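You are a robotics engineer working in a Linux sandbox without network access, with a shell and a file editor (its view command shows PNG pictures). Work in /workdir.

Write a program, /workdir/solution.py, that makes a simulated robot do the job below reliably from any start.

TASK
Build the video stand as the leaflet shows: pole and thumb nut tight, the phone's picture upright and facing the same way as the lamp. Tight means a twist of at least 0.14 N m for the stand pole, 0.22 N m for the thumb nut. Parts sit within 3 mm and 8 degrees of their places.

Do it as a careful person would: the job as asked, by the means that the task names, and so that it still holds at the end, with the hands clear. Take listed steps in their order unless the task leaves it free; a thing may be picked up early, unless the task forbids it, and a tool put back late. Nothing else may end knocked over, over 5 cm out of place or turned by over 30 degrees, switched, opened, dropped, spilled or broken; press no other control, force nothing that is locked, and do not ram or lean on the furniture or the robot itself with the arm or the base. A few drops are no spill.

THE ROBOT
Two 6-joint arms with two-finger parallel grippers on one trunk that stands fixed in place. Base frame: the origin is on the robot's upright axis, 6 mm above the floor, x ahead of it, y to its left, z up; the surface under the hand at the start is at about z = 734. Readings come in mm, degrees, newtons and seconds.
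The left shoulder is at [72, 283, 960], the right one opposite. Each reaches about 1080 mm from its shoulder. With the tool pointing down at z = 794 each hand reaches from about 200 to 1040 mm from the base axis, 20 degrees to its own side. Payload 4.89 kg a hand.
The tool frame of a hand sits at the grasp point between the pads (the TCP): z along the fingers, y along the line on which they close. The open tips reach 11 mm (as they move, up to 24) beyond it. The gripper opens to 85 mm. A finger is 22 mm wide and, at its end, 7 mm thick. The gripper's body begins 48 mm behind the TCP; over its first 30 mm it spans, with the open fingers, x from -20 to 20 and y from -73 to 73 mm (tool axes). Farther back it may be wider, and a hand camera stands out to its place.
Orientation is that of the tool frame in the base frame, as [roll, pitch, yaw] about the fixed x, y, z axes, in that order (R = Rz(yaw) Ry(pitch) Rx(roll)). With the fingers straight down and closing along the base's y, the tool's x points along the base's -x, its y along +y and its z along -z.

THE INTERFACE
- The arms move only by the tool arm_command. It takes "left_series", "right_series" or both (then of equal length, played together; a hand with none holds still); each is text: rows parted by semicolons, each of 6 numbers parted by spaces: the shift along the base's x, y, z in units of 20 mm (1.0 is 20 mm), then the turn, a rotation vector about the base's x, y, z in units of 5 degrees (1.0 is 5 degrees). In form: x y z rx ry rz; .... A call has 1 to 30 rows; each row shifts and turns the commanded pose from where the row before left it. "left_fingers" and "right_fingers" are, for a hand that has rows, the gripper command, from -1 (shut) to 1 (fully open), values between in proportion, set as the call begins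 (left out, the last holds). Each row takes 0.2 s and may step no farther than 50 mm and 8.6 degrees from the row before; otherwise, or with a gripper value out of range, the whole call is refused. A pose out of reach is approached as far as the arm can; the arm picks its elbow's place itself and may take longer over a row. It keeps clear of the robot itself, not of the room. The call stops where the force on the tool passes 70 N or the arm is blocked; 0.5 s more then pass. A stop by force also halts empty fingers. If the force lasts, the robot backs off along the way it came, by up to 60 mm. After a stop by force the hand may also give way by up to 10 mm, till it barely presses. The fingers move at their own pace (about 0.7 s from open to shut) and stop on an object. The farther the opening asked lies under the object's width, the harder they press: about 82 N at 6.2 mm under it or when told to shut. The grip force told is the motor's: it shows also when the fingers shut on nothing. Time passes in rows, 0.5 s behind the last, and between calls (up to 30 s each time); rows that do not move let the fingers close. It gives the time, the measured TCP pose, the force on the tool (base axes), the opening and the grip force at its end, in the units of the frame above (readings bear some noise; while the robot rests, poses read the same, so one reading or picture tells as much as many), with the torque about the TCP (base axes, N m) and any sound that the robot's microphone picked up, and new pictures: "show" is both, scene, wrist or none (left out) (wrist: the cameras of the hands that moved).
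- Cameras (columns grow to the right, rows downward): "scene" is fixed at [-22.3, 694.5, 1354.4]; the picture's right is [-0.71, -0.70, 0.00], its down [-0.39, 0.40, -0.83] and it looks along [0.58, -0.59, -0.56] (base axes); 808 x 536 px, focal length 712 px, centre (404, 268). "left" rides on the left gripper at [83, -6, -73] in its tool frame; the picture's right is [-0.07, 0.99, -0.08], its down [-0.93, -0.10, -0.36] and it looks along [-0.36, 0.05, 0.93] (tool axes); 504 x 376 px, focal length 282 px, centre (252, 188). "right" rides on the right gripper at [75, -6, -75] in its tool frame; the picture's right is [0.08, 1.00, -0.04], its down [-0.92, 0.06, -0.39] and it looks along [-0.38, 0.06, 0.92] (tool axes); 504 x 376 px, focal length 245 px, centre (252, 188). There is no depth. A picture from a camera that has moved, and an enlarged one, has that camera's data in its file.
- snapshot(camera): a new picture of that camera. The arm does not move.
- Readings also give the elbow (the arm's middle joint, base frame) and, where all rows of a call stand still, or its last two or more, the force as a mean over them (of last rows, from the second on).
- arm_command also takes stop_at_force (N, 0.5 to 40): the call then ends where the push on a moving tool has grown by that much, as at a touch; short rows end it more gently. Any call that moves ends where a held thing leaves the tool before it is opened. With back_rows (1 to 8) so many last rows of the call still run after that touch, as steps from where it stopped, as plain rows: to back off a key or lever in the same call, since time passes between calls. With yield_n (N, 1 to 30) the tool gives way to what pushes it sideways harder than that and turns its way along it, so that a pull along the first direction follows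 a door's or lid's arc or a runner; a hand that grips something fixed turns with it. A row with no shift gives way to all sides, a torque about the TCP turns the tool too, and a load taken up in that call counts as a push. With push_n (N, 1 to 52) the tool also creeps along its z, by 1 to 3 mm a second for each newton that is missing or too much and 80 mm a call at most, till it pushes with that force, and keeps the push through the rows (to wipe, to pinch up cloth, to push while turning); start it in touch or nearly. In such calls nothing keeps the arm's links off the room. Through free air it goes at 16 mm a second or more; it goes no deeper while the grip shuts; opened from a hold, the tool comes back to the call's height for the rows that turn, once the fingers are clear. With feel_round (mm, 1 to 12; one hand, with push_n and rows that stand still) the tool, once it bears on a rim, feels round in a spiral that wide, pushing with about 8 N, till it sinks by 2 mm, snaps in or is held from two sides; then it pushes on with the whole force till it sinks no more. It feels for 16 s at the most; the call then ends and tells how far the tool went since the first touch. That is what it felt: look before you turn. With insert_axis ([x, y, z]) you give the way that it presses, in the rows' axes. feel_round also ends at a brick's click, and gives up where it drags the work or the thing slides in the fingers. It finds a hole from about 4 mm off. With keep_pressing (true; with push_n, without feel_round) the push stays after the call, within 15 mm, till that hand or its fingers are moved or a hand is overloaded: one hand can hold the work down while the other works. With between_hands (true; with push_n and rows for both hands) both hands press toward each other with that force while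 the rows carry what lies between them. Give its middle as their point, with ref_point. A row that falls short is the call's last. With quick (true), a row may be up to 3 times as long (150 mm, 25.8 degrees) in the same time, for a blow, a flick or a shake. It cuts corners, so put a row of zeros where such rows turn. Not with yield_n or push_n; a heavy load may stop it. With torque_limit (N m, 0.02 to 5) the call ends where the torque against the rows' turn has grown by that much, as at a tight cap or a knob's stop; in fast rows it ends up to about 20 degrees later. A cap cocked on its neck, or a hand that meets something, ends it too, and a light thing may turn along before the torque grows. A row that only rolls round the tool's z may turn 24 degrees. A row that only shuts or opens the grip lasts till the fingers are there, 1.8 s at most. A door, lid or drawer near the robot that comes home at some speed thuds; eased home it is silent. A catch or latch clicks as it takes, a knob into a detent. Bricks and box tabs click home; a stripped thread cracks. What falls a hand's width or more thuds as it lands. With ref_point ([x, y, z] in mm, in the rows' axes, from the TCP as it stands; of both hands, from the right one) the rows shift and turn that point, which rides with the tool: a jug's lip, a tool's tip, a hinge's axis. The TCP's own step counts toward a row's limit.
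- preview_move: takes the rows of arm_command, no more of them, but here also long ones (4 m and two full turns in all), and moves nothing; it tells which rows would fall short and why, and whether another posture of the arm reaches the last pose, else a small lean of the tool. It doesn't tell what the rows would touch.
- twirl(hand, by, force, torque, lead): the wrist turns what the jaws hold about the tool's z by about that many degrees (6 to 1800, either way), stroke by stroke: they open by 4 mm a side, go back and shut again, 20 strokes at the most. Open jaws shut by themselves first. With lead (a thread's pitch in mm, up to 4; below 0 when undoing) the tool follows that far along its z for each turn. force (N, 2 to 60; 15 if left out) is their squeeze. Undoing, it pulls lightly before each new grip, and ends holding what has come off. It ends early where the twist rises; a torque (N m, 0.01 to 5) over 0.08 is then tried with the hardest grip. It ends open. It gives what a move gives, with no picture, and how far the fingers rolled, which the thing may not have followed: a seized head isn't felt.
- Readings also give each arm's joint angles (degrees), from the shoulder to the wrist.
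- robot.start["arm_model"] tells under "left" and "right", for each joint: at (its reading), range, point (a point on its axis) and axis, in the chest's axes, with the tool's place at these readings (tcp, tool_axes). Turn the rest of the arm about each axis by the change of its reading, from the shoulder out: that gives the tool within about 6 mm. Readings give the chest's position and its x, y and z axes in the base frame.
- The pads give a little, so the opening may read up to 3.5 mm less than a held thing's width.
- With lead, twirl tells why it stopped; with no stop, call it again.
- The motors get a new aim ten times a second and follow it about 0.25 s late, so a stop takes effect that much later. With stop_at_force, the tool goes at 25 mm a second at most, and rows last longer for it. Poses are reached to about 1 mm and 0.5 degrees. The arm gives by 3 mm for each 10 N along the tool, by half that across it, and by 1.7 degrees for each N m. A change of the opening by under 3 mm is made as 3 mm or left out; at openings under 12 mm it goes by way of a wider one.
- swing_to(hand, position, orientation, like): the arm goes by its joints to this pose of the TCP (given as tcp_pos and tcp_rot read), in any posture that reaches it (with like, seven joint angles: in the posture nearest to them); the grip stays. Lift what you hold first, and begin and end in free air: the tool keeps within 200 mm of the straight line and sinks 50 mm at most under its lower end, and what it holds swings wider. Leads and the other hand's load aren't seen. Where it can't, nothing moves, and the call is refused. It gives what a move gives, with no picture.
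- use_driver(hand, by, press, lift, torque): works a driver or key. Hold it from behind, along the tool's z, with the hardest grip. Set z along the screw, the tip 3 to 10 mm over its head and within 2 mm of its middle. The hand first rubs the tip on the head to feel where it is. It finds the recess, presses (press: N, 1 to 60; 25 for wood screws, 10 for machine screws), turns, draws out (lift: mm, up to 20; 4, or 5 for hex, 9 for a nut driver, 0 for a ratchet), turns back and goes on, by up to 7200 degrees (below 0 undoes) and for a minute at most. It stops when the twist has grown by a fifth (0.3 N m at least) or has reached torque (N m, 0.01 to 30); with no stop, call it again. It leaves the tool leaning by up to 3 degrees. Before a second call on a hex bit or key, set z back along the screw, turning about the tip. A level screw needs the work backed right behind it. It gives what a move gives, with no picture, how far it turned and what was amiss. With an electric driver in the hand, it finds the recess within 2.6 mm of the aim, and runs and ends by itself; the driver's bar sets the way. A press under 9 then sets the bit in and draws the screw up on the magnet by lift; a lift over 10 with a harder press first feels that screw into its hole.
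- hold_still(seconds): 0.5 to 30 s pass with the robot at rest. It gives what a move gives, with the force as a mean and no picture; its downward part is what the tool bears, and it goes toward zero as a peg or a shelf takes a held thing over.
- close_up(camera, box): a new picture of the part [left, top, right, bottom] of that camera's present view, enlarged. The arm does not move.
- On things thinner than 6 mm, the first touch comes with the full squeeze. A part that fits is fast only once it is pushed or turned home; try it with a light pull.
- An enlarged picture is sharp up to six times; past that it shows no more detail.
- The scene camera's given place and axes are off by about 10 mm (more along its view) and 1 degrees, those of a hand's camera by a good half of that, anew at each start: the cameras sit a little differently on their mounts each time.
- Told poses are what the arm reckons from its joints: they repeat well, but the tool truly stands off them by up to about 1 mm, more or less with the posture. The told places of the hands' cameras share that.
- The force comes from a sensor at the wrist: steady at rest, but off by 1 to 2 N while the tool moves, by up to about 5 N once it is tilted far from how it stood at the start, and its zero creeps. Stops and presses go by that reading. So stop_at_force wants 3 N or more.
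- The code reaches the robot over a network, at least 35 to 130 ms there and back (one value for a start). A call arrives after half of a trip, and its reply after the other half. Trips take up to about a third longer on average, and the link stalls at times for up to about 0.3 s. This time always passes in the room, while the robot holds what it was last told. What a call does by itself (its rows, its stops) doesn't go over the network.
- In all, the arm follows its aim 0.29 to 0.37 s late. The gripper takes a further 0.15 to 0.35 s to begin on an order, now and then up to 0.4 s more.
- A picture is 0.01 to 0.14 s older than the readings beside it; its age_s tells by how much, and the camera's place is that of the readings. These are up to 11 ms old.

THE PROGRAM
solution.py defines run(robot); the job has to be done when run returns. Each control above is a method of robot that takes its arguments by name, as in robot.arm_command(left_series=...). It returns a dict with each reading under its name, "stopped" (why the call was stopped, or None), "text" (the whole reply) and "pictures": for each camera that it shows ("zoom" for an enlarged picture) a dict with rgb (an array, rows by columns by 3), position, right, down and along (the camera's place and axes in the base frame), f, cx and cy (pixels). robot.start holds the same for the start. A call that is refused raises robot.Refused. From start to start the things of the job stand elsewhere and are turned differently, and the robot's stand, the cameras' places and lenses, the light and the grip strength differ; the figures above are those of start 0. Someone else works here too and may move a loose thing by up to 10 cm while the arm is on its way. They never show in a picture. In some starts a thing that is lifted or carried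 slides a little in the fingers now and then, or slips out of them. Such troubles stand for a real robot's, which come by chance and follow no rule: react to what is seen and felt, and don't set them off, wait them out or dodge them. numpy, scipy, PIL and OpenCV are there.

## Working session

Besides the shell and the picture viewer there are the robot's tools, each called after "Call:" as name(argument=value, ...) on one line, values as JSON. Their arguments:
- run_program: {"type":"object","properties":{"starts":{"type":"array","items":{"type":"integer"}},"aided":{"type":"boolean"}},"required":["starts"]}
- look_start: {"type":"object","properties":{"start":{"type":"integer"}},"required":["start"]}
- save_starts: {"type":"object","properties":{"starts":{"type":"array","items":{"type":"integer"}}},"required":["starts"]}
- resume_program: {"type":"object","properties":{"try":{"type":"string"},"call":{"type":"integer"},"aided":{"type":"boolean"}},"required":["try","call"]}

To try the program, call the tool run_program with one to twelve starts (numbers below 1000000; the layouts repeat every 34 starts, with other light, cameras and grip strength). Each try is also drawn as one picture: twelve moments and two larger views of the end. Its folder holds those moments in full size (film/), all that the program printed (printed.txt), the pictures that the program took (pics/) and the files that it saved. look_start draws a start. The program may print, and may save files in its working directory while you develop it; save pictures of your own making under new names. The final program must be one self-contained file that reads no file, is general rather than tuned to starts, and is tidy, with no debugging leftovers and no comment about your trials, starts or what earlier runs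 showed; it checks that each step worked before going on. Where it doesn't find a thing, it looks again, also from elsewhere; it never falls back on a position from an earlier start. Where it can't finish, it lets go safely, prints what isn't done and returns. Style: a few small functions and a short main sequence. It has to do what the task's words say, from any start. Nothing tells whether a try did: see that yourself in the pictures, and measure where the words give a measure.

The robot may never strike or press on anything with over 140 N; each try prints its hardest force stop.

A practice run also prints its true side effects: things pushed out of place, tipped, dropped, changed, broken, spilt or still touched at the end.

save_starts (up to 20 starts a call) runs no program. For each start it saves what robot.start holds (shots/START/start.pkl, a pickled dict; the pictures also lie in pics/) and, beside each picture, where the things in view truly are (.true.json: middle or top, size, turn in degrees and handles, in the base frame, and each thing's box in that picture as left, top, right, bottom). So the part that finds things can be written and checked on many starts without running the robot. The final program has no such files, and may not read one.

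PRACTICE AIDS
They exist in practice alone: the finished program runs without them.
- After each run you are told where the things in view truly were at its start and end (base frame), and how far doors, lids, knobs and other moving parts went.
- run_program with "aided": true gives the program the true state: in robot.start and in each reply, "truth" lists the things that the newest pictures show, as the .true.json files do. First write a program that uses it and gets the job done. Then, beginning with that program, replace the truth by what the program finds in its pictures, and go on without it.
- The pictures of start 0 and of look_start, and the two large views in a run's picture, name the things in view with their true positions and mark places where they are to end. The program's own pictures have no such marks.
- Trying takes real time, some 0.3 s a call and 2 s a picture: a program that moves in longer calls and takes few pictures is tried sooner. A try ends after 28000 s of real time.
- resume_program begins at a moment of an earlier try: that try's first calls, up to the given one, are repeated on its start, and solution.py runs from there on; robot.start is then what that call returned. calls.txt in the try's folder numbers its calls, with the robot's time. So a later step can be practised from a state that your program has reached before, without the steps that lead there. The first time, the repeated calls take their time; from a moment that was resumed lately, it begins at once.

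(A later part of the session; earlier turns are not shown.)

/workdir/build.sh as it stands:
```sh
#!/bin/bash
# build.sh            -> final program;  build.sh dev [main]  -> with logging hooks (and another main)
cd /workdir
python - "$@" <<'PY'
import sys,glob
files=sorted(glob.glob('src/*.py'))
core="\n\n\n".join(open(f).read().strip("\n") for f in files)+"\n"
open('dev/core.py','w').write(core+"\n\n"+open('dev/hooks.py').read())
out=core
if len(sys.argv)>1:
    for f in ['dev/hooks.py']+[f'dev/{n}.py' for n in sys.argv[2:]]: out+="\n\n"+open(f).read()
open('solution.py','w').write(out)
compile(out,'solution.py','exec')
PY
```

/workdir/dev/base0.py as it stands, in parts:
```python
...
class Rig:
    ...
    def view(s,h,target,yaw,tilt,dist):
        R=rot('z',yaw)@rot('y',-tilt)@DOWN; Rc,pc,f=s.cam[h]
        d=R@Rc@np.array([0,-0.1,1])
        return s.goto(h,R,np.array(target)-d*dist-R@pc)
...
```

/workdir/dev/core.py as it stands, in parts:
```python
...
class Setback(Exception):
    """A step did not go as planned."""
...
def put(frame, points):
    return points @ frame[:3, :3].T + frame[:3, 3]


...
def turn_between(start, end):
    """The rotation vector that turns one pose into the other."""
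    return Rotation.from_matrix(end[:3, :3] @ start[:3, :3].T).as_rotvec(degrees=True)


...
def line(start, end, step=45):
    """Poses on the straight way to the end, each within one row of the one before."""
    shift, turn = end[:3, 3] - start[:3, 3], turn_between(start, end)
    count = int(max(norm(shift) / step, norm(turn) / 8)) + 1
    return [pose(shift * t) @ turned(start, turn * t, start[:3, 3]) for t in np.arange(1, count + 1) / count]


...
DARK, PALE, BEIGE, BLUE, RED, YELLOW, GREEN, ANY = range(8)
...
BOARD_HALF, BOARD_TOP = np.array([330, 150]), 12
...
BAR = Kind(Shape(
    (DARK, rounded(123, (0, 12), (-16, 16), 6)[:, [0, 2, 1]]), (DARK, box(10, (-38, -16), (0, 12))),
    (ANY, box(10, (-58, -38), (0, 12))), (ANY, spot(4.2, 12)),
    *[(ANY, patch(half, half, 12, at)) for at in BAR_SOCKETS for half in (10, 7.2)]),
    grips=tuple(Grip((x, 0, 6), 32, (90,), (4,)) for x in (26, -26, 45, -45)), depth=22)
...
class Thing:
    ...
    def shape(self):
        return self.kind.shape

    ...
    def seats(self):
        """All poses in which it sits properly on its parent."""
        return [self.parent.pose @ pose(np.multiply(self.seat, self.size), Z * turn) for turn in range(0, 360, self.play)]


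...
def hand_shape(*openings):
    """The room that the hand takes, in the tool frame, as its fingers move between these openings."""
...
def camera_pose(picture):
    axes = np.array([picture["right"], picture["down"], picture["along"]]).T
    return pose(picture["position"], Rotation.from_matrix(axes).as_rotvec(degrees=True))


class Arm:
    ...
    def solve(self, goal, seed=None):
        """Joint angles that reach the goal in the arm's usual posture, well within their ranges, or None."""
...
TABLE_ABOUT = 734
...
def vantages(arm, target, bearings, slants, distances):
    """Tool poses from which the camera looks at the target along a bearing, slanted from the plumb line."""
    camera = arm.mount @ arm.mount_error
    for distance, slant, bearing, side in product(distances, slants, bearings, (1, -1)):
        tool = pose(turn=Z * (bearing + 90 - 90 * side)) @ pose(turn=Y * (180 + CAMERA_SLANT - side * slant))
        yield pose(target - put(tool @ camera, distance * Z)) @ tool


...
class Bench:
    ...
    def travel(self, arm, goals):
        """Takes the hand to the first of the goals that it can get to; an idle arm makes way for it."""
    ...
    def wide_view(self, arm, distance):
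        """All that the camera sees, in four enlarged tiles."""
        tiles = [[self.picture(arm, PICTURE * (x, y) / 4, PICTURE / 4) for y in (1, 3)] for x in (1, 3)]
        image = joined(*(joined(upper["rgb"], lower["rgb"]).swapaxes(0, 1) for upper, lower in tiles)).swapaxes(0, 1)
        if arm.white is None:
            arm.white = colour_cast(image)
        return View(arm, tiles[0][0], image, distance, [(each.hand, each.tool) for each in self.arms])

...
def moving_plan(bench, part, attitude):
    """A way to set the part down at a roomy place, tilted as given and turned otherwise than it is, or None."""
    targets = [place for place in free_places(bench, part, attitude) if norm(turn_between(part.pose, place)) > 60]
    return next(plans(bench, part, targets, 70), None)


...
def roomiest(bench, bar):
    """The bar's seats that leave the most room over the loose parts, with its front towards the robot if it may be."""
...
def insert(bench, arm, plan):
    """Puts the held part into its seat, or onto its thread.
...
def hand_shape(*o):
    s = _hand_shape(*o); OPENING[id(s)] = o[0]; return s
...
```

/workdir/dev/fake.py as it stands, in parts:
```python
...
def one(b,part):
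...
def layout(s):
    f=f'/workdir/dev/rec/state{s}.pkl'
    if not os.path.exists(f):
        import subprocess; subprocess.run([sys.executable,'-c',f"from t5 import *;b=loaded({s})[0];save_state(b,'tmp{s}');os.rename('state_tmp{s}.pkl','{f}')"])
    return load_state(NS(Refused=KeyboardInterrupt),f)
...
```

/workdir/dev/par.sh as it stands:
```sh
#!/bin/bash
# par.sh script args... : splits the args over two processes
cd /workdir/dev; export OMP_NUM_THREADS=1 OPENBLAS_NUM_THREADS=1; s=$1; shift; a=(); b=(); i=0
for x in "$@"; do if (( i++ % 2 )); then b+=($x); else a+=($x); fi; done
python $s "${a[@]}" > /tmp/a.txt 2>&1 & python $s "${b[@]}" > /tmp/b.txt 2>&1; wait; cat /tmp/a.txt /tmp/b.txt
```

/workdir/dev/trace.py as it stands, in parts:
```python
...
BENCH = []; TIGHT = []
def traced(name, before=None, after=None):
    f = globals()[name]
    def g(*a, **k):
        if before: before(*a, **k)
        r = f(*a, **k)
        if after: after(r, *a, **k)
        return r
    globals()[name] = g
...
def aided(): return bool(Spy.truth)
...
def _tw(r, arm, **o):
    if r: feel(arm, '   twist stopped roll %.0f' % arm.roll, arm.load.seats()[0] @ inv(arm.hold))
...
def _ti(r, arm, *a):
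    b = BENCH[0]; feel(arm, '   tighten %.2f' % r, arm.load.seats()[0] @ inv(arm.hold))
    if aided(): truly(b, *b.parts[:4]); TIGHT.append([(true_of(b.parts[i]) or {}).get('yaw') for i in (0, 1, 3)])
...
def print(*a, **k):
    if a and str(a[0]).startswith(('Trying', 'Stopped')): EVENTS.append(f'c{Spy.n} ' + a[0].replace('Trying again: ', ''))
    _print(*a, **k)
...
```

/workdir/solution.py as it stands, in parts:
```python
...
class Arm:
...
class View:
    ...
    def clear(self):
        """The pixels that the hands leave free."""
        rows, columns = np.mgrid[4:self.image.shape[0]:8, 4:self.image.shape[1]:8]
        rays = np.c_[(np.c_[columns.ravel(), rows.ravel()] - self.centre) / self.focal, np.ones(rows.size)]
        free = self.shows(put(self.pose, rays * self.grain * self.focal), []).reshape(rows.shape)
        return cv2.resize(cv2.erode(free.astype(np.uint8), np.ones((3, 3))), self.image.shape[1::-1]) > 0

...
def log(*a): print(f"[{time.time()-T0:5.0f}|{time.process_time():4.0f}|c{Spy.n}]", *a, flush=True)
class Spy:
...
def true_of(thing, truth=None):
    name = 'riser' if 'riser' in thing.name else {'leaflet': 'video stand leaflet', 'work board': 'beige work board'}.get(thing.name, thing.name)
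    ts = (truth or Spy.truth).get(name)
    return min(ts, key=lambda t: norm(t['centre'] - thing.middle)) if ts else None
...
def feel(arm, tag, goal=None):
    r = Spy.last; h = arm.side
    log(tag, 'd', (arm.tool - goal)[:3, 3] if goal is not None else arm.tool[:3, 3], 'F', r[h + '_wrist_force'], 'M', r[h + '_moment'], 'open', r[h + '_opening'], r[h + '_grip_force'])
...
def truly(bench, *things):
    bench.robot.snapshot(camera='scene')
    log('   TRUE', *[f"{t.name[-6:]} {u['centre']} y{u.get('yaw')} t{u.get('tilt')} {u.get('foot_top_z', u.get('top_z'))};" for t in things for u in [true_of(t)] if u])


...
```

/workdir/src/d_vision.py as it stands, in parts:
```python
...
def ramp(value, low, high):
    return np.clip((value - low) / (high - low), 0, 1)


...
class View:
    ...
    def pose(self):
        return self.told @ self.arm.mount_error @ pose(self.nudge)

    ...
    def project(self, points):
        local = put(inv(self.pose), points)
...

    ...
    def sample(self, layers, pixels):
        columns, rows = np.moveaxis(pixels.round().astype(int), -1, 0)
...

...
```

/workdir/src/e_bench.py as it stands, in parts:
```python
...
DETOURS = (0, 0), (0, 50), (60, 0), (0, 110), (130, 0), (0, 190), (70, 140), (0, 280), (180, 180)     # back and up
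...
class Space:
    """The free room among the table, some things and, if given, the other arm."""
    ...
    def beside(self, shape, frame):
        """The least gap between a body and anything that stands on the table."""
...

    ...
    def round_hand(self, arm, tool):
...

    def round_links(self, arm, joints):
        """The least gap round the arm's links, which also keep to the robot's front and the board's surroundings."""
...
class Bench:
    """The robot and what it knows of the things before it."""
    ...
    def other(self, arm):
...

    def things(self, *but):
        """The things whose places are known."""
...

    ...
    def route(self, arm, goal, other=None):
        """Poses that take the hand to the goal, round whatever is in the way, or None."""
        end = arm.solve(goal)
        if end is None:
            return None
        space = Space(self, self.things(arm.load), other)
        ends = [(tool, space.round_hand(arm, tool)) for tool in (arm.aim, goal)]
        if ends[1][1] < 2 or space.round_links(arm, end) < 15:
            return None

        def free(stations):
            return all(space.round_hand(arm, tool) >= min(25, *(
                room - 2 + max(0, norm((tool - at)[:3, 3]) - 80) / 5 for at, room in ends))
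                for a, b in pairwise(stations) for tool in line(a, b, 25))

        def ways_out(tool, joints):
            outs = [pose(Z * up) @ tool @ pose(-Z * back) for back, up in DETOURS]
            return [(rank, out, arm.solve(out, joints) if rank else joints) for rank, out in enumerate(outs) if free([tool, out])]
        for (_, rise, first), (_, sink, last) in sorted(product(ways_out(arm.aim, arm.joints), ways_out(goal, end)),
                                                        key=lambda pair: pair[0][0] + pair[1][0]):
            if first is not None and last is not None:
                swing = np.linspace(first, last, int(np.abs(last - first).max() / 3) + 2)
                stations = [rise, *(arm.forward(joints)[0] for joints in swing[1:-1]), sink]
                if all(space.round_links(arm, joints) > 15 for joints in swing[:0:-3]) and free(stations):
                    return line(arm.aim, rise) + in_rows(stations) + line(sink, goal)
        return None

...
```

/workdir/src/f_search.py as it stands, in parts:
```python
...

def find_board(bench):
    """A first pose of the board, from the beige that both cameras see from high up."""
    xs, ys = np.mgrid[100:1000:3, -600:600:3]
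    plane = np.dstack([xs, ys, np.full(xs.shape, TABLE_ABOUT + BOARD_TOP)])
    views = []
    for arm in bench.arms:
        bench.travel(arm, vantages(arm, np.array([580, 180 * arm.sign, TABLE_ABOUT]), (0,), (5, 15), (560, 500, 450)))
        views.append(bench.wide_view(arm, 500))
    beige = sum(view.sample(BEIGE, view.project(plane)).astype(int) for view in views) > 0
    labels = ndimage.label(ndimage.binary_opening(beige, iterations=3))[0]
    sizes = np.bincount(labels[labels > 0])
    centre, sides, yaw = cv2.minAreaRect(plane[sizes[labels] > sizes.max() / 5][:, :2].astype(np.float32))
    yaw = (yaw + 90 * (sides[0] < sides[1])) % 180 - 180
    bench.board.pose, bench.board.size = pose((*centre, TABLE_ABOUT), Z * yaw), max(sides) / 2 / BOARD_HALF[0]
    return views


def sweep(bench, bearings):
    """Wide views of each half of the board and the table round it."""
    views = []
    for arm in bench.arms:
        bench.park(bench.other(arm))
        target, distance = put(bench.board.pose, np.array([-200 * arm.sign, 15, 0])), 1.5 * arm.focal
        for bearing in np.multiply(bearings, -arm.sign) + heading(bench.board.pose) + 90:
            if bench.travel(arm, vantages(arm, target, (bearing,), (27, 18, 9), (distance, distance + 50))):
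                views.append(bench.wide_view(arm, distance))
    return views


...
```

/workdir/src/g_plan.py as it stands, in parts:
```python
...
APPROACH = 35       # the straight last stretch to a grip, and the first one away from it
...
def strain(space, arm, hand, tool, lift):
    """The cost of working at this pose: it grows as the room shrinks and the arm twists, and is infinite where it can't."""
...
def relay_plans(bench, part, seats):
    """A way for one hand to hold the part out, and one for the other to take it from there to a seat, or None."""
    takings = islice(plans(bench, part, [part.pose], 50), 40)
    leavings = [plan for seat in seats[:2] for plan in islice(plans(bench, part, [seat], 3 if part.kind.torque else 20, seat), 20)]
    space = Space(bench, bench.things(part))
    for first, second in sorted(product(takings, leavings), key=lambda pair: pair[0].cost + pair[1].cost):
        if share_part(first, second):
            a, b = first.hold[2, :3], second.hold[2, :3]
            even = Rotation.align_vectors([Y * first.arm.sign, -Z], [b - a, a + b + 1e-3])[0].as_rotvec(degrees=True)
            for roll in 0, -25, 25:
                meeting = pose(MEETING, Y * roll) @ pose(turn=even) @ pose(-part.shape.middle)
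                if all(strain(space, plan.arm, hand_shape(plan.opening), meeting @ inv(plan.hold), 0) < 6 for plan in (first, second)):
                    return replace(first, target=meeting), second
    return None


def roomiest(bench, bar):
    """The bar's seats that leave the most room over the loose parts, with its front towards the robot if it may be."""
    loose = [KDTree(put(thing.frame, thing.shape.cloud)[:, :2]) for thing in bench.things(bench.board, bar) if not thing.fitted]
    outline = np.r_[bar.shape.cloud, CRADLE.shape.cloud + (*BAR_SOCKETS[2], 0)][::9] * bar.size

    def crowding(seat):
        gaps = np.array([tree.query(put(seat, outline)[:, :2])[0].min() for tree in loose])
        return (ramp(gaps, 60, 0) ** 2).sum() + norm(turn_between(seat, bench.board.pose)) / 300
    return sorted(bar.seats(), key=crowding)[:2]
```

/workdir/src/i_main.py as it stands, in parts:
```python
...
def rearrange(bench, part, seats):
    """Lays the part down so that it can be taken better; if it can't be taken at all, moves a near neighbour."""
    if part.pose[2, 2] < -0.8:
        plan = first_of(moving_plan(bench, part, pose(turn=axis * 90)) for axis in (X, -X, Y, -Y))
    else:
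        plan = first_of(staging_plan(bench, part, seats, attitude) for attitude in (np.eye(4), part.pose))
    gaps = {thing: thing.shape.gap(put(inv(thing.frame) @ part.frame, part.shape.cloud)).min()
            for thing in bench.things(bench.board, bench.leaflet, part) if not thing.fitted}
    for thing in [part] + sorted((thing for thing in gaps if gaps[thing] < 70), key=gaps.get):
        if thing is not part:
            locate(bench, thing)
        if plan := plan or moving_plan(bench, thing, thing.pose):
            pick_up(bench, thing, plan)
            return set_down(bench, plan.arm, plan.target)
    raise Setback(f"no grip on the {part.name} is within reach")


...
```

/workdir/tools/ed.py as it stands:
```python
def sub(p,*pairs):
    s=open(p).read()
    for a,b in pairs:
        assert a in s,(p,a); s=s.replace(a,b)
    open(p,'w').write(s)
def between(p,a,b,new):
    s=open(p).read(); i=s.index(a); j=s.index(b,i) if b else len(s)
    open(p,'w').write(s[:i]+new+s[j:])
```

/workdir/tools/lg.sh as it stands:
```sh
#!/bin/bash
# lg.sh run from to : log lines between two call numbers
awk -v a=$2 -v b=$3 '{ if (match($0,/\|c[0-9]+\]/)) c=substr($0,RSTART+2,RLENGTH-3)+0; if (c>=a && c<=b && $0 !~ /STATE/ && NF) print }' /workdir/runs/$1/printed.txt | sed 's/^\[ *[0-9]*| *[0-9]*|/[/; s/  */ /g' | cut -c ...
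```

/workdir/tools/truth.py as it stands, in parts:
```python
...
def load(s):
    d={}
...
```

View /workdir/view/a.png

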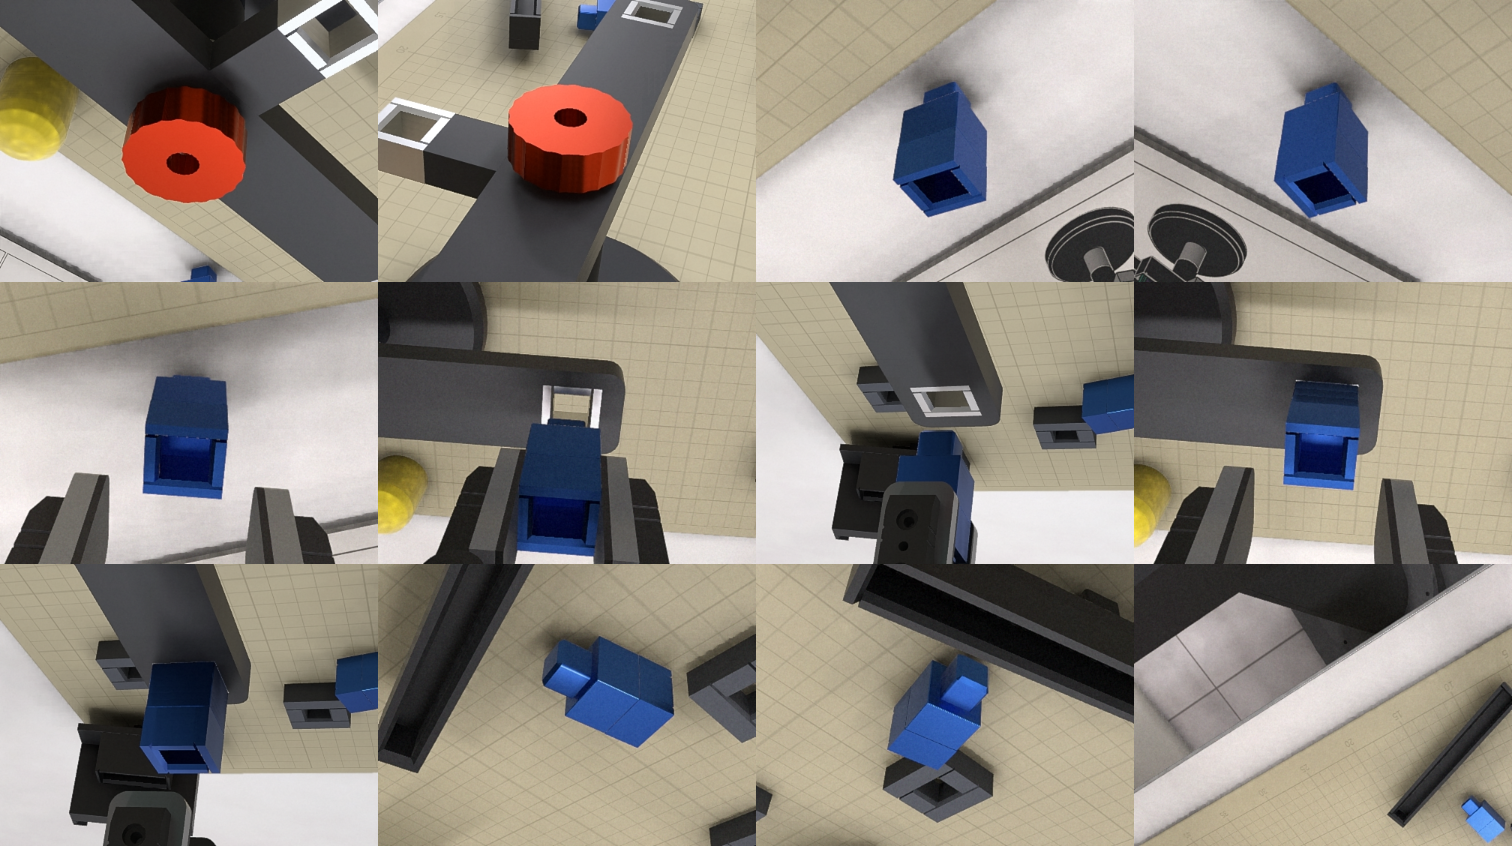

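```bash
cd /workdir; cat > tools/watch.py <<'E'
"""watch.py RUN x y z from to [n] [mm]: crops of all pictures that show a point"""
import sys,glob,json,cv2,numpy as np
R=f'/workdir/runs/{sys.argv[1]}/pics/'; p=np.array(sys.argv[2:5],float); a,b=map(int,sys.argv[5:7]); N=int((sys.argv+[30])[7]); mm=float((sys.argv+[0,110,110])[8]) or 110; out=[]
for f in sorted(glob.glob(R+'*.png'),key=lambda f:int(f.split('/')[-1].split('_')[0])):
    n=int(f.split('/')[-1].split('_')[0])
    if not a<=n<=b: continue
    j=json.load(open(f[:-3]+'json')); l=np.array([j['right'],j['down'],j['along']])@(p-j['position'])
    if l[2]<50: continue
    u=l[:2]/l[2]*j['f']+(j['cx'],j['cy']); im=cv2.imread(f); r=int(mm*j['f']/l[2])
    if 5<u[0]<im.shape[1]-5 and 5<u[1]<im.shape[0]-5:
        c=cv2.resize(cv2.getRectSubPix(im,(r,r),tuple(u)),(140,140),interpolation=cv2.INTER_CUBIC); cv2.putText(c,str(n),(2,14),0,.5,(0,0,255),2); out.append(c)
out=[out[i] for i in np.unique(np.linspace(0,len(out)-1,N).astype(int))]; out+=[out[0]*0]*(-len(out)%10)
cv2.imwrite('/workdir/view/a.png',np.vstack([np.hstack(out[i:i+10]) for i in range(0,len(out),10)]))
E
python tools/watch.py 023_start8 383 149 760 0 430; tools/lg.sh 023_start8 60 300 | grep -E "\] (grasp|set_down)"
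```

```text
[c76] grasp stand pole left cost 18.8 w 26.0 lean 33/60 err [-0.3 0.3 0.3 0. 0. ]
[c84] set_down stand pole [379.8 242.6 743.4] tilt 0
[c102] grasp stand pole left cost 0.5 w 26.0 lean 0/0 err [-0.3 0.6 -0.1 0. 0.3]
[c205] grasp cross bar right cost 1.5 w 32.0 lean 0/0 err [-0.9 -0.8 0.6 -0. 0. ]
[c239] grasp thumb nut left cost 4.4 w 31.0 lean 10/15 err [-0.5 0.3 0.7 0. 0.2]
[c249] set_down thumb nut [444.5 104.7 743.6] tilt 0
[c269] grasp thumb nut left cost 1.9 w 31.0 lean 1/0 err [-0.1 -0.3 0.7 0. 0.6]
```

View /workdir/view/a.png

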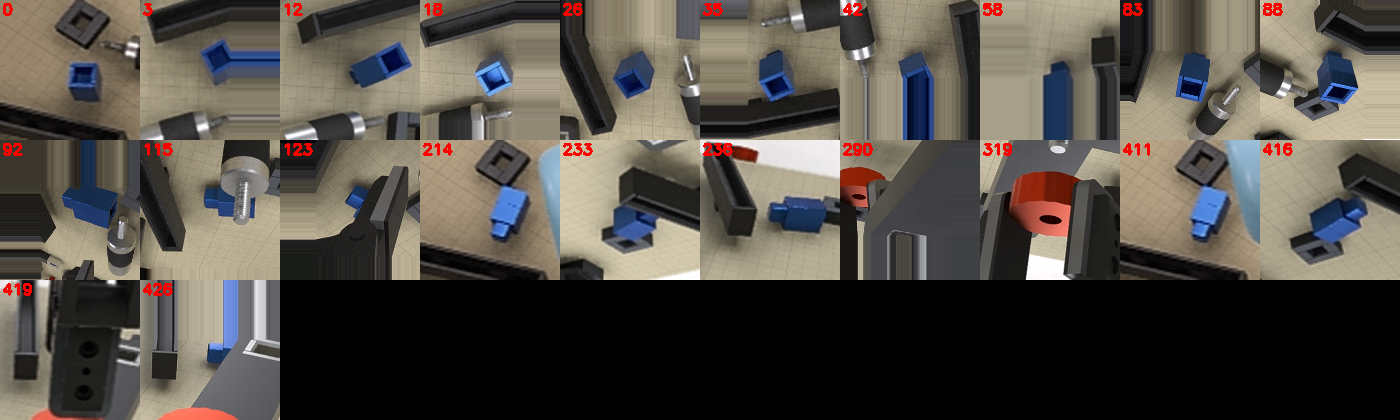

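```bash
cd /workdir && python - <<'E'
import sys; sys.path.insert(0,'tools')
from ed import *
sub('src/e_bench.py',('''        def free(stations):
            return all(space.round_hand(arm, tool) >= min(25, *(
                room - 2 + max(0, norm((tool - at)[:3, 3]) - 80) / 5 for at, room in ends))
                for a, b in pairwise(stations) for tool in line(a, b, 25))
''','''        def wanted(tool):
            return min(25, *(room - 2 + max(0, norm((tool - at)[:3, 3]) - 80) / 5 for at, room in ends))

        def free(stations, least=-np.inf):
            return all(space.round_hand(arm, tool) >= max(least, wanted(tool))
                       for a, b in pairwise(stations) for tool in line(a, b, 25))
'''),('and free(stations):','and free([rise] + stations, 12):'))
sub('src/i_main.py',('''    gaps = {thing''','''    if plan and Space(bench, bench.things(part)).beside(hand_shape(plan.opening), part.pose @ inv(plan.hold)) < 3:
        plan = moving_plan(bench, part, part.pose) or plan
    gaps = {thing'''))
E
./build.sh dev trace; cat > dev/t8.py <<'E'
from fake import *
b=layout(3)
_go=Bench.go
def go(s,arm,goal):
    try: _go(s,arm,goal)
    except Setback:
        arm.barred.pop()
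        sp=Space(s,s.things(arm.load),s.other(arm)); end=arm.solve(goal)
        print('goal',goal[:3,3],goal[:3,2],'end',end,'from',arm.aim[:3,3],arm.joints,'load',arm.load and arm.load.name)
        if end is not None:
            for back,up in DETOURS:
                o=pose(Z*up)@goal@pose(-Z*back); j=arm.solve(o,end); print('  ',back,up,j,'%.0f'%sp.round_hand(arm,o),j is not None and round(sp.round_links(arm,j)))
        arm.barred.append(goal); raise
Bench.go=go
for p in b.parts[1:8]: p.pose=roomiest(b,p)[0] if p.kind is BAR else p.seats()[0]; p.fitted=True
print(one(b,b.parts[8]))
E
cd dev; python t8.py
```

```text
goal [ 500.1  -69.7 1142. ] [-0.   0.6 -0.8] end None from [ 330. -340. 1280.] [-11.9 -27.7   0.   89.4  61.7  90.  -11.9] load None
['RELAY', 'l1.9 18/38', '!! Trying again: the right hand found no way to its goal.', 'DOWN', 'RELAY', 'r1.1 3/45', 'l1.1 45/0']
```

```bash
cd /workdir && python - <<'E'
import sys; sys.path.insert(0,'tools')
from ed import *
sub('src/g_plan.py',('''                if all(strain(space, plan.arm, hand_shape(plan.opening), meeting @ inv(plan.hold), 0) < 6 for plan in (first, second)):
''','''                if all(strain(space, plan.arm, hand_shape(plan.opening), meeting @ inv(plan.hold) @ pose(-Z * back), 0) < 7
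                       for plan in (first, second) for back in (0, APPROACH)):
'''),('''    loose = [KDTree(put(thing.frame, thing.shape.cloud)[:, :2]) for thing in bench.things(bench.board, bar) if not thing.fitted]
''','''    loose = [(KDTree(put(thing.frame, thing.shape.cloud)[:, :2]), min(thing.shape.radius / 30, 2))
             for thing in bench.things(bench.board, bar) if not thing.fitted]
'''),('''        gaps = np.array([tree.query(put(seat, outline)[:, :2])[0].min() for tree in loose])
        return (ramp(gaps, 60, 0) ** 2).sum() + norm(turn_between(seat, bench.board.pose)) / 300
''','''        return norm(turn_between(seat, bench.board.pose)) / 300 + sum(
            weight * ramp(tree.query(put(seat, outline)[:, :2])[0].min(), 60, 0) ** 2 for tree, weight in loose)
'''))
between('src/f_search.py','def find_board(','def sweep(','''def find_board(bench):
    """A first pose of the board, from the beige that the cameras see from high up; gives the views that this took."""
    xs, ys = np.mgrid[100:1000:3, -600:600:3]
    plane, views = np.dstack([xs, ys, np.full(xs.shape, TABLE_ABOUT + BOARD_TOP)]), []
    for ahead, aside in (580, 180), (430, 220), (700, 300):
        for arm in bench.arms:
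            target = np.array([ahead, aside * arm.sign, TABLE_ABOUT])
            bench.travel(arm, vantages(arm, target, (0,), (5, 15), (560, 500, 450)))
            views.append(bench.wide_view(arm, 500))
        beige = sum(view.sample(BEIGE, view.project(plane)).astype(int) for view in views) > 0
        labels = ndimage.label(ndimage.binary_opening(beige, iterations=3))[0]
        sizes = np.bincount(labels[labels > 0], minlength=1)
        centre, sides, yaw = cv2.minAreaRect(plane[sizes[labels] > sizes.max() / 5][:, :2].astype(np.float32))
        if np.allclose(sorted(sides, reverse=True), 2 * BOARD_HALF, rtol=0.2):
            yaw = (yaw + 90 * (sides[0] < sides[1])) % 180 - 180
            bench.board.pose, bench.board.size = pose((*centre, TABLE_ABOUT), Z * yaw), max(sides) / 2 / BOARD_HALF[0]
            return views
    raise Setback("the work board is nowhere to be seen")


''')
E
./build.sh dev trace; python -c "
import cv2,numpy as np
print(cv2.minAreaRect(np.zeros((0,2),np.float32)))"; time dev/par.sh fake.py 3 8 9 1
```

```text
((0.0, 0.0), (0.0, 0.0), 0.0)
3: o lamp RELAY l1.9 18/44 r1.0 44/0; attery r3.8 15/15 !! Trying again: the right hand found no way to its goal. DOWN r4.4 0/0; | faults 0
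9: d pole l7.9 21/21 DOWN l7.0 45/45 DOWN l0.3 0/0 12s; | faults 0
8: d pole l0.2 0/0 DOWN l7.8 30/60 DOWN l0.5 0/0 10s; mb nut l4.2 14/15 DOWN l1.9 0/0 11s; | faults 0
1: ffuser r3.1 3/0 DOWN l2.7 0/0; | faults 0
real	1m2.319s
user	1m59.356s
sys	0m0.351s
```

```bash
cd /workdir/dev && sed -i '$ d' t8.py && sed -i '$ d' t8.py && cat >> t8.py <<'E'
for p in b.parts[1:12]: o=one(b,p)
print(o)
E
python t8.py
```

```text
goal [795.1 -22.4 995.4] [-0.2  0.2 -1. ] end [15.3 56.8  0.  26.1 75.6 76.8 60.8] from [ 805.9 -327.9  955.2] [-3.2 47.8  0.  46.7 79.5 90.1 -0.5] load lamp battery
   0 0 [15.3 56.8  0.  26.1 75.6 76.8 60.8] 6 111
   0 50 None 99 False
   60 0 None 99 False
   0 110 None 99 False
   130 0 None 99 False
   0 190 None 99 False
   70 140 None 99 False
   0 280 None 99 False
   180 180 None 99 False
['r3.8 15/15', '!! Trying again: the right hand found no way to its goal.', 'DOWN', 'r4.4 0/0']
```

```bash
cd /workdir && python - <<'E'
import sys; sys.path.insert(0,'tools')
from ed import *
sub('src/e_bench.py',('''        for (_, rise, first), (_, sink, last) in sorted(product(ways_out(arm.aim, arm.joints), ways_out(goal, end)),
                                                        key=lambda pair: pair[0][0] + pair[1][0]):
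''','''        pairs = sorted(product(ways_out(arm.aim, arm.joints), ways_out(goal, end)), key=lambda pair: pair[0][0] + pair[1][0])
        for least, ((_, rise, first), (_, sink, last)) in product((12, 2), pairs):
'''),('free([rise] + stations, 12)','free([rise] + stations, least)'))
E
./build.sh dev trace; cd dev; python t8.py; python fake.py 10
```

```text
['r3.8 15/15']
10: | faults 0
```

Call:
run_program(starts=[0,1,9,21,33], aided=true)

```text
start 0: the program crashed; ended at 0 s after 0 calls; force stops 0; side effects: none; picture: runs/025_start0/film.png
truly, at the start (base frame, mm): stand foot middle [535.0, 118.0, 760.0], turned -5.0 degrees; cross bar middle [389.0, 65.0, 752.0], turned 72.0 degrees; riser middle [510.0, 8.0, 765.0], turned -40.0 degrees; riser middle [441.0, -181.0, 765.0], turned -60.0 degrees; phone cradle middle [610.0, 438.0, 750.0], turned 50.0 degrees; demo phone middle [602.0, -112.0, 777.0], turned 98.0 degrees; video lamp middle [653.0, 192.0, 753.0], turned 17.0 degrees; amber diffuser middle [396.0, -77.0, 774.0], turned -82.0 degrees; lamp battery middle [640.0, 140.0, 763.0], turned 49.0 degrees; microphone holder middle [659.0, 69.0, 751.0], turned -36.0 degrees; microphone middle [504.0, -278.0, 766.0], turned -179.0 degrees; windscreen middle [419.0, -257.0, 752.0]; stand pole middle [294.0, 114.0, 747.0], turned 123.0 degrees; thumb nut middle [315.0, 320.0, 754.0], turned -149.0 degrees; video stand leaflet middle [822.0, 113.0, 867.0], turned -81.0 degrees; beige work board middle [480.0, 100.0, 747.0], turned -82.0 degrees
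truly, at the end (base frame, mm): stand foot middle [535.0, 118.0, 760.0], turned -5.0 degrees; cross bar middle [389.0, 65.0, 752.0], turned 72.0 degrees; riser middle [510.0, 8.0, 765.0], turned -40.0 degrees; riser middle [441.0, -181.0, 765.0], turned -60.0 degrees; phone cradle middle [610.0, 438.0, 750.0], turned 50.0 degrees; demo phone middle [602.0, -112.0, 777.0], turned 98.0 degrees; video lamp middle [653.0, 192.0, 753.0], turned 17.0 degrees; amber diffuser middle [396.0, -77.0, 774.0], turned -82.0 degrees; lamp battery middle [640.0, 140.0, 763.0], turned 49.0 degrees; microphone holder middle [659.0, 69.0, 751.0], turned -36.0 degrees; microphone middle [504.0, -278.0, 766.0], turned -179.0 degrees; windscreen middle [419.0, -257.0, 752.0]; stand pole middle [294.0, 114.0, 747.0], turned 123.0 degrees; thumb nut middle [315.0, 320.0, 754.0], turned -149.0 degrees; video stand leaflet middle [822.0, 113.0, 867.0], turned -81.0 degrees; beige work board middle [480.0, 100.0, 747.0], turned -82.0 degrees
Traceback (most recent call last):
  File "solution.py", line 1701, in <module>
    traced('twist', None, _tw)
    ~~~~~~^^^^^^^^^^^^^^^^^^^^
  File "solution.py", line 1685, in traced
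    f = globals()[name]
        ~~~~~~~~~^^^^^^
KeyError: 'twist'

start 1: the program crashed; ended at 0 s after 0 calls; force stops 0; side effects: none; picture: runs/025_start1/film.png
truly, at the start (base frame, mm): stand foot middle [527.0, -48.0, 761.0], turned -105.0 degrees; cross bar middle [403.0, -5.0, 753.0], turned 75.0 degrees; riser middle [478.0, 258.0, 766.0], turned 10.0 degrees; riser middle [655.0, -197.0, 755.0], turned -52.0 degrees; phone cradle middle [723.0, 188.0, 751.0], turned -2.0 degrees; demo phone middle [513.0, -265.0, 778.0], turned 75.0 degrees; video lamp middle [686.0, -36.0, 760.0], turned -149.0 degrees; amber diffuser middle [340.0, -155.0, 774.0], turned -105.0 degrees; lamp battery middle [308.0, -158.0, 775.0], turned -9.0 degrees; microphone holder middle [596.0, -292.0, 749.0], turned -117.0 degrees; microphone middle [458.0, -325.0, 778.0], turned -168.0 degrees; windscreen middle [530.0, -156.0, 765.0]; stand pole middle [453.0, 134.0, 760.0], turned -19.0 degrees; thumb nut middle [434.0, 261.0, 755.0], turned -11.0 degrees; beige work board middle [483.0, -27.0, 748.0], turned -105.0 degrees; video stand leaflet middle [855.0, -161.0, 868.0], turned -99.0 degrees
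truly, at the end (base frame, mm): stand foot middle [527.0, -48.0, 761.0], turned -105.0 degrees; cross bar middle [403.0, -5.0, 753.0], turned 75.0 degrees; riser middle [478.0, 258.0, 766.0], turned 10.0 degrees; riser middle [655.0, -197.0, 755.0], turned -52.0 degrees; phone cradle middle [723.0, 188.0, 751.0], turned -2.0 degrees; demo phone middle [513.0, -265.0, 778.0], turned 75.0 degrees; video lamp middle [686.0, -36.0, 760.0], turned -149.0 degrees; amber diffuser middle [340.0, -155.0, 774.0], turned -105.0 degrees; lamp battery middle [308.0, -158.0, 775.0], turned -9.0 degrees; microphone holder middle [596.0, -292.0, 749.0], turned -117.0 degrees; microphone middle [458.0, -325.0, 778.0], turned -168.0 degrees; windscreen middle [530.0, -156.0, 765.0]; stand pole middle [453.0, 134.0, 760.0], turned -19.0 degrees; thumb nut middle [434.0, 261.0, 755.0], turned -11.0 degrees; beige work board middle [483.0, -27.0, 748.0], turned -105.0 degrees; video stand leaflet middle [855.0, -161.0, 868.0], turned -99.0 degrees
Traceback (most recent call last):
  File "solution.py", line 1701, in <module>
    traced('twist', None, _tw)
    ~~~~~~^^^^^^^^^^^^^^^^^^^^
  File "solution.py", line 1685, in traced
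    f = globals()[name]
        ~~~~~~~~~^^^^^^
KeyError: 'twist'

start 9: the program crashed; ended at 0 s after 0 calls; force stops 0; side effects: none; picture: runs/025_start9/film.png
truly, at the start (base frame, mm): stand foot middle [682.0, 5.0, 770.0], turned 166.0 degrees; cross bar middle [571.0, -31.0, 763.0], turned 68.0 degrees; riser middle [666.0, -110.0, 776.0], turned 81.0 degrees; riser middle [748.0, 53.0, 776.0], turned -158.0 degrees; phone cradle middle [681.0, 139.0, 772.0], turned 170.0 degrees; demo phone middle [690.0, -278.0, 788.0], turned 78.0 degrees; video lamp middle [601.0, 359.0, 774.0], turned -83.0 degrees; amber diffuser middle [499.0, -176.0, 784.0], turned -103.0 degrees; lamp battery middle [716.0, -190.0, 785.0], turned -1.0 degrees; microphone holder middle [452.0, -384.0, 762.0], turned 51.0 degrees; microphone middle [614.0, -423.0, 777.0], turned -138.0 degrees; windscreen middle [783.0, -271.0, 763.0]; stand pole middle [858.0, 147.0, 758.0], turned -119.0 degrees; thumb nut middle [785.0, 21.0, 765.0], turned 17.0 degrees; beige work board middle [648.0, -40.0, 758.0], turned -102.0 degrees
truly, at the end (base frame, mm): stand foot middle [682.0, 5.0, 770.0], turned 166.0 degrees; cross bar middle [571.0, -31.0, 763.0], turned 68.0 degrees; riser middle [666.0, -110.0, 776.0], turned 81.0 degrees; riser middle [748.0, 53.0, 776.0], turned -158.0 degrees; phone cradle middle [681.0, 139.0, 772.0], turned 170.0 degrees; demo phone middle [690.0, -278.0, 788.0], turned 78.0 degrees; video lamp middle [601.0, 359.0, 774.0], turned -83.0 degrees; amber diffuser middle [499.0, -176.0, 784.0], turned -103.0 degrees; lamp battery middle [716.0, -190.0, 785.0], turned -1.0 degrees; microphone holder middle [452.0, -384.0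, 762.0], turned 51.0 degrees; microphone middle [614.0, -423.0, 777.0], turned -138.0 degrees; windscreen middle [783.0, -271.0, 763.0]; stand pole middle [858.0, 147.0, 758.0], turned -119.0 degrees; thumb nut middle [785.0, 21.0, 765.0], turned 17.0 degrees; beige work board middle [648.0, -40.0, 758.0], turned -102.0 degrees
Traceback (most recent call last):
  File "solution.py", line 1701, in <module>
    traced('twist', None, _tw)
    ~~~~~~^^^^^^^^^^^^^^^^^^^^
  File "solution.py", line 1685, in traced
    f = globals()[name]
        ~~~~~~~~~^^^^^^
KeyError: 'twist'

start 21: the program crashed; ended at 0 s after 0 calls; force stops 0; side effects: none; picture: runs/025_start21/film.png
truly, at the start (base frame, mm): stand foot middle [513.0, 40.0, 774.0], turned -113.0 degrees; cross bar middle [397.0, 40.0, 766.0], turned 97.0 degrees; riser middle [661.0, 268.0, 768.0], turned 4.0 degrees; riser middle [438.0, -275.0, 780.0], turned 158.0 degrees; phone cradle middle [623.0, 24.0, 762.0], turned -99.0 degrees; demo phone middle [542.0, -200.0, 791.0], turned 86.0 degrees; video lamp middle [562.0, 262.0, 790.0], turned -112.0 degrees; amber diffuser middle [345.0, -124.0, 788.0], turned -94.0 degrees; lamp battery middle [521.0, -105.0, 789.0], turned -27.0 degrees; microphone holder middle [295.0, 22.0, 765.0], turned -49.0 degrees; microphone middle [510.0, -61.0, 792.0], turned 165.0 degrees; windscreen middle [619.0, -251.0, 766.0]; stand pole middle [481.0, 449.0, 761.0], turned 133.0 degrees; thumb nut middle [635.0, 194.0, 759.0], turned -110.0 degrees; beige work board middle [463.0, 34.0, 761.0], turned -94.0 degrees; video stand leaflet middle [808.0, 56.0, 881.0], turned -86.0 degrees
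truly, at the end (base frame, mm): stand foot middle [513.0, 40.0, 774.0], turned -113.0 degrees; cross bar middle [397.0, 40.0, 766.0], turned 97.0 degrees; riser middle [661.0, 268.0, 768.0], turned 4.0 degrees; riser middle [438.0, -275.0, 780.0], turned 158.0 degrees; phone cradle middle [623.0, 24.0, 762.0], turned -99.0 degrees; demo phone middle [542.0, -200.0, 791.0], turned 86.0 degrees; video lamp middle [562.0, 262.0, 790.0], turned -112.0 degrees; amber diffuser middle [345.0, -124.0, 788.0], turned -94.0 degrees; lamp battery middle [521.0, -105.0, 789.0], turned -27.0 degrees; microphone holder middle [295.0, 22.0, 765.0], turned -49.0 degrees; microphone middle [510.0, -61.0, 792.0], turned 165.0 degrees; windscreen middle [619.0, -251.0, 766.0]; stand pole middle [481.0, 449.0, 761.0], turned 133.0 degrees; thumb nut middle [635.0, 194.0, 759.0], turned -110.0 degrees; beige work board middle [463.0, 34.0, 761.0], turned -94.0 degrees; video stand leaflet middle [808.0, 56.0, 881.0], turned -86.0 degrees
Traceback (most recent call last):
  File "solution.py", line 1701, in <module>
    traced('twist', None, _tw)
    ~~~~~~^^^^^^^^^^^^^^^^^^^^
  File "solution.py", line 1685, in traced
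    f = globals()[name]
        ~~~~~~~~~^^^^^^
KeyError: 'twist'

start 33: the program crashed; ended at 0 s after 0 calls; force stops 0; side effects: none; picture: runs/025_start33/film.png
truly, at the start (base frame, mm): stand foot middle [699.0, 99.0, 767.0], turned 176.0 degrees; cross bar middle [558.0, 63.0, 759.0], turned 85.0 degrees; riser middle [500.0, 256.0, 773.0], turned 61.0 degrees; riser middle [586.0, -243.0, 773.0], turned 158.0 degrees; phone cradle middle [830.0, 338.0, 757.0], turned -92.0 degrees; demo phone middle [710.0, -190.0, 785.0], turned 87.0 degrees; video lamp middle [669.0, 288.0, 783.0], turned -22.0 degrees; amber diffuser middle [518.0, -118.0, 782.0], turned -99.0 degrees; lamp battery middle [799.0, -109.0, 759.0], turned -3.0 degrees; microphone holder middle [526.0, -246.0, 771.0], turned -80.0 degrees; microphone middle [509.0, -213.0, 786.0], turned 113.0 degrees; windscreen middle [454.0, 10.0, 764.0]; stand pole middle [673.0, 204.0, 766.0], turned 79.0 degrees; thumb nut middle [511.0, 317.0, 761.0], turned -7.0 degrees; beige work board middle [627.0, 46.0, 754.0], turned -93.0 degrees; video stand leaflet middle [982.0, -11.0, 874.0], turned -84.0 degrees
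truly, at the end (base frame, mm): stand foot middle [699.0, 99.0, 767.0], turned 176.0 degrees; cross bar middle [558.0, 63.0, 759.0], turned 85.0 degrees; riser middle [500.0, 256.0, 773.0], turned 61.0 degrees; riser middle [586.0, -243.0, 773.0], turned 158.0 degrees; phone cradle middle [830.0, 338.0, 757.0], turned -92.0 degrees; demo phone middle [710.0, -190.0, 785.0], turned 87.0 degrees; video lamp middle [669.0, 288.0, 783.0], turned -22.0 degrees; amber diffuser middle [518.0, -118.0, 782.0], turned -99.0 degrees; lamp battery middle [799.0, -109.0, 759.0], turned -3.0 degrees; microphone holder middle [526.0, -246.0, 771.0], turned -80.0 degrees; microphone middle [509.0, -213.0, 786.0], turned 113.0 degrees; windscreen middle [454.0, 10.0, 764.0]; stand pole middle [673.0, 204.0, 766.0], turned 79.0 degrees; thumb nut middle [511.0, 317.0, 761.0], turned -7.0 degrees; beige work board middle [627.0, 46.0, 754.0], turned -93.0 degrees; video stand leaflet middle [982.0, -11.0, 874.0], turned -84.0 degrees
Traceback (most recent call last):
  File "solution.py", line 1701, in <module>
    traced('twist', None, _tw)
    ~~~~~~^^^^^^^^^^^^^^^^^^^^
  File "solution.py", line 1685, in traced
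    f = globals()[name]
        ~~~~~~~~~^^^^^^
KeyError: 'twist'
```

```bash
cd /workdir && python - <<'E'
import sys; sys.path.insert(0,'tools')
from ed import *
between('dev/trace.py','def _tw(',"traced('set_down'",'''def _ti(r, part, plan, torque, push):
    b = BENCH[0]; feel(plan.arm, '   tighten %s %.2f push %d roll %.0f' % (r, torque, push, plan.arm.roll), part.seats()[0] @ inv(plan.hold))
    log('   Mz', ' '.join(MZ)); MZ.clear()
    if not r: EVENTS.append(f'c{Spy.n} loose')
    if aided(): truly(b, *b.parts[:4]); TIGHT.append([(true_of(b.parts[i]) or {}).get('yaw') for i in (0, 1, 3)])
def _t0(part, plan, *a):
    MZ.clear(); feel(plan.arm, '   snug roll %.0f' % plan.arm.roll, part.seats()[0] @ inv(plan.hold))
    if aided(): truly(BENCH[0], *BENCH[0].parts[:4])
traced('tighten', _t0, _ti)
MZ = []; _follow = Arm.follow
def _fo(arm, poses, opening=None, **o):
    r = _follow(arm, poses, opening, **o)
    if 'push_n' in o: MZ.append('%d' % round(100 * arm.moment[2]))
    return r
Arm.follow = _fo
''')
E
cat >> build.sh <<'E'
python -c "import runpy; runpy.run_path('/workdir/solution.py')['run']" || echo BUILD BROKEN
E
./build.sh dev trace; python -m pyflakes solution.py 2>&1 | head -5; echo built
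```

```text
python3.13: No module named pyflakes
built
```

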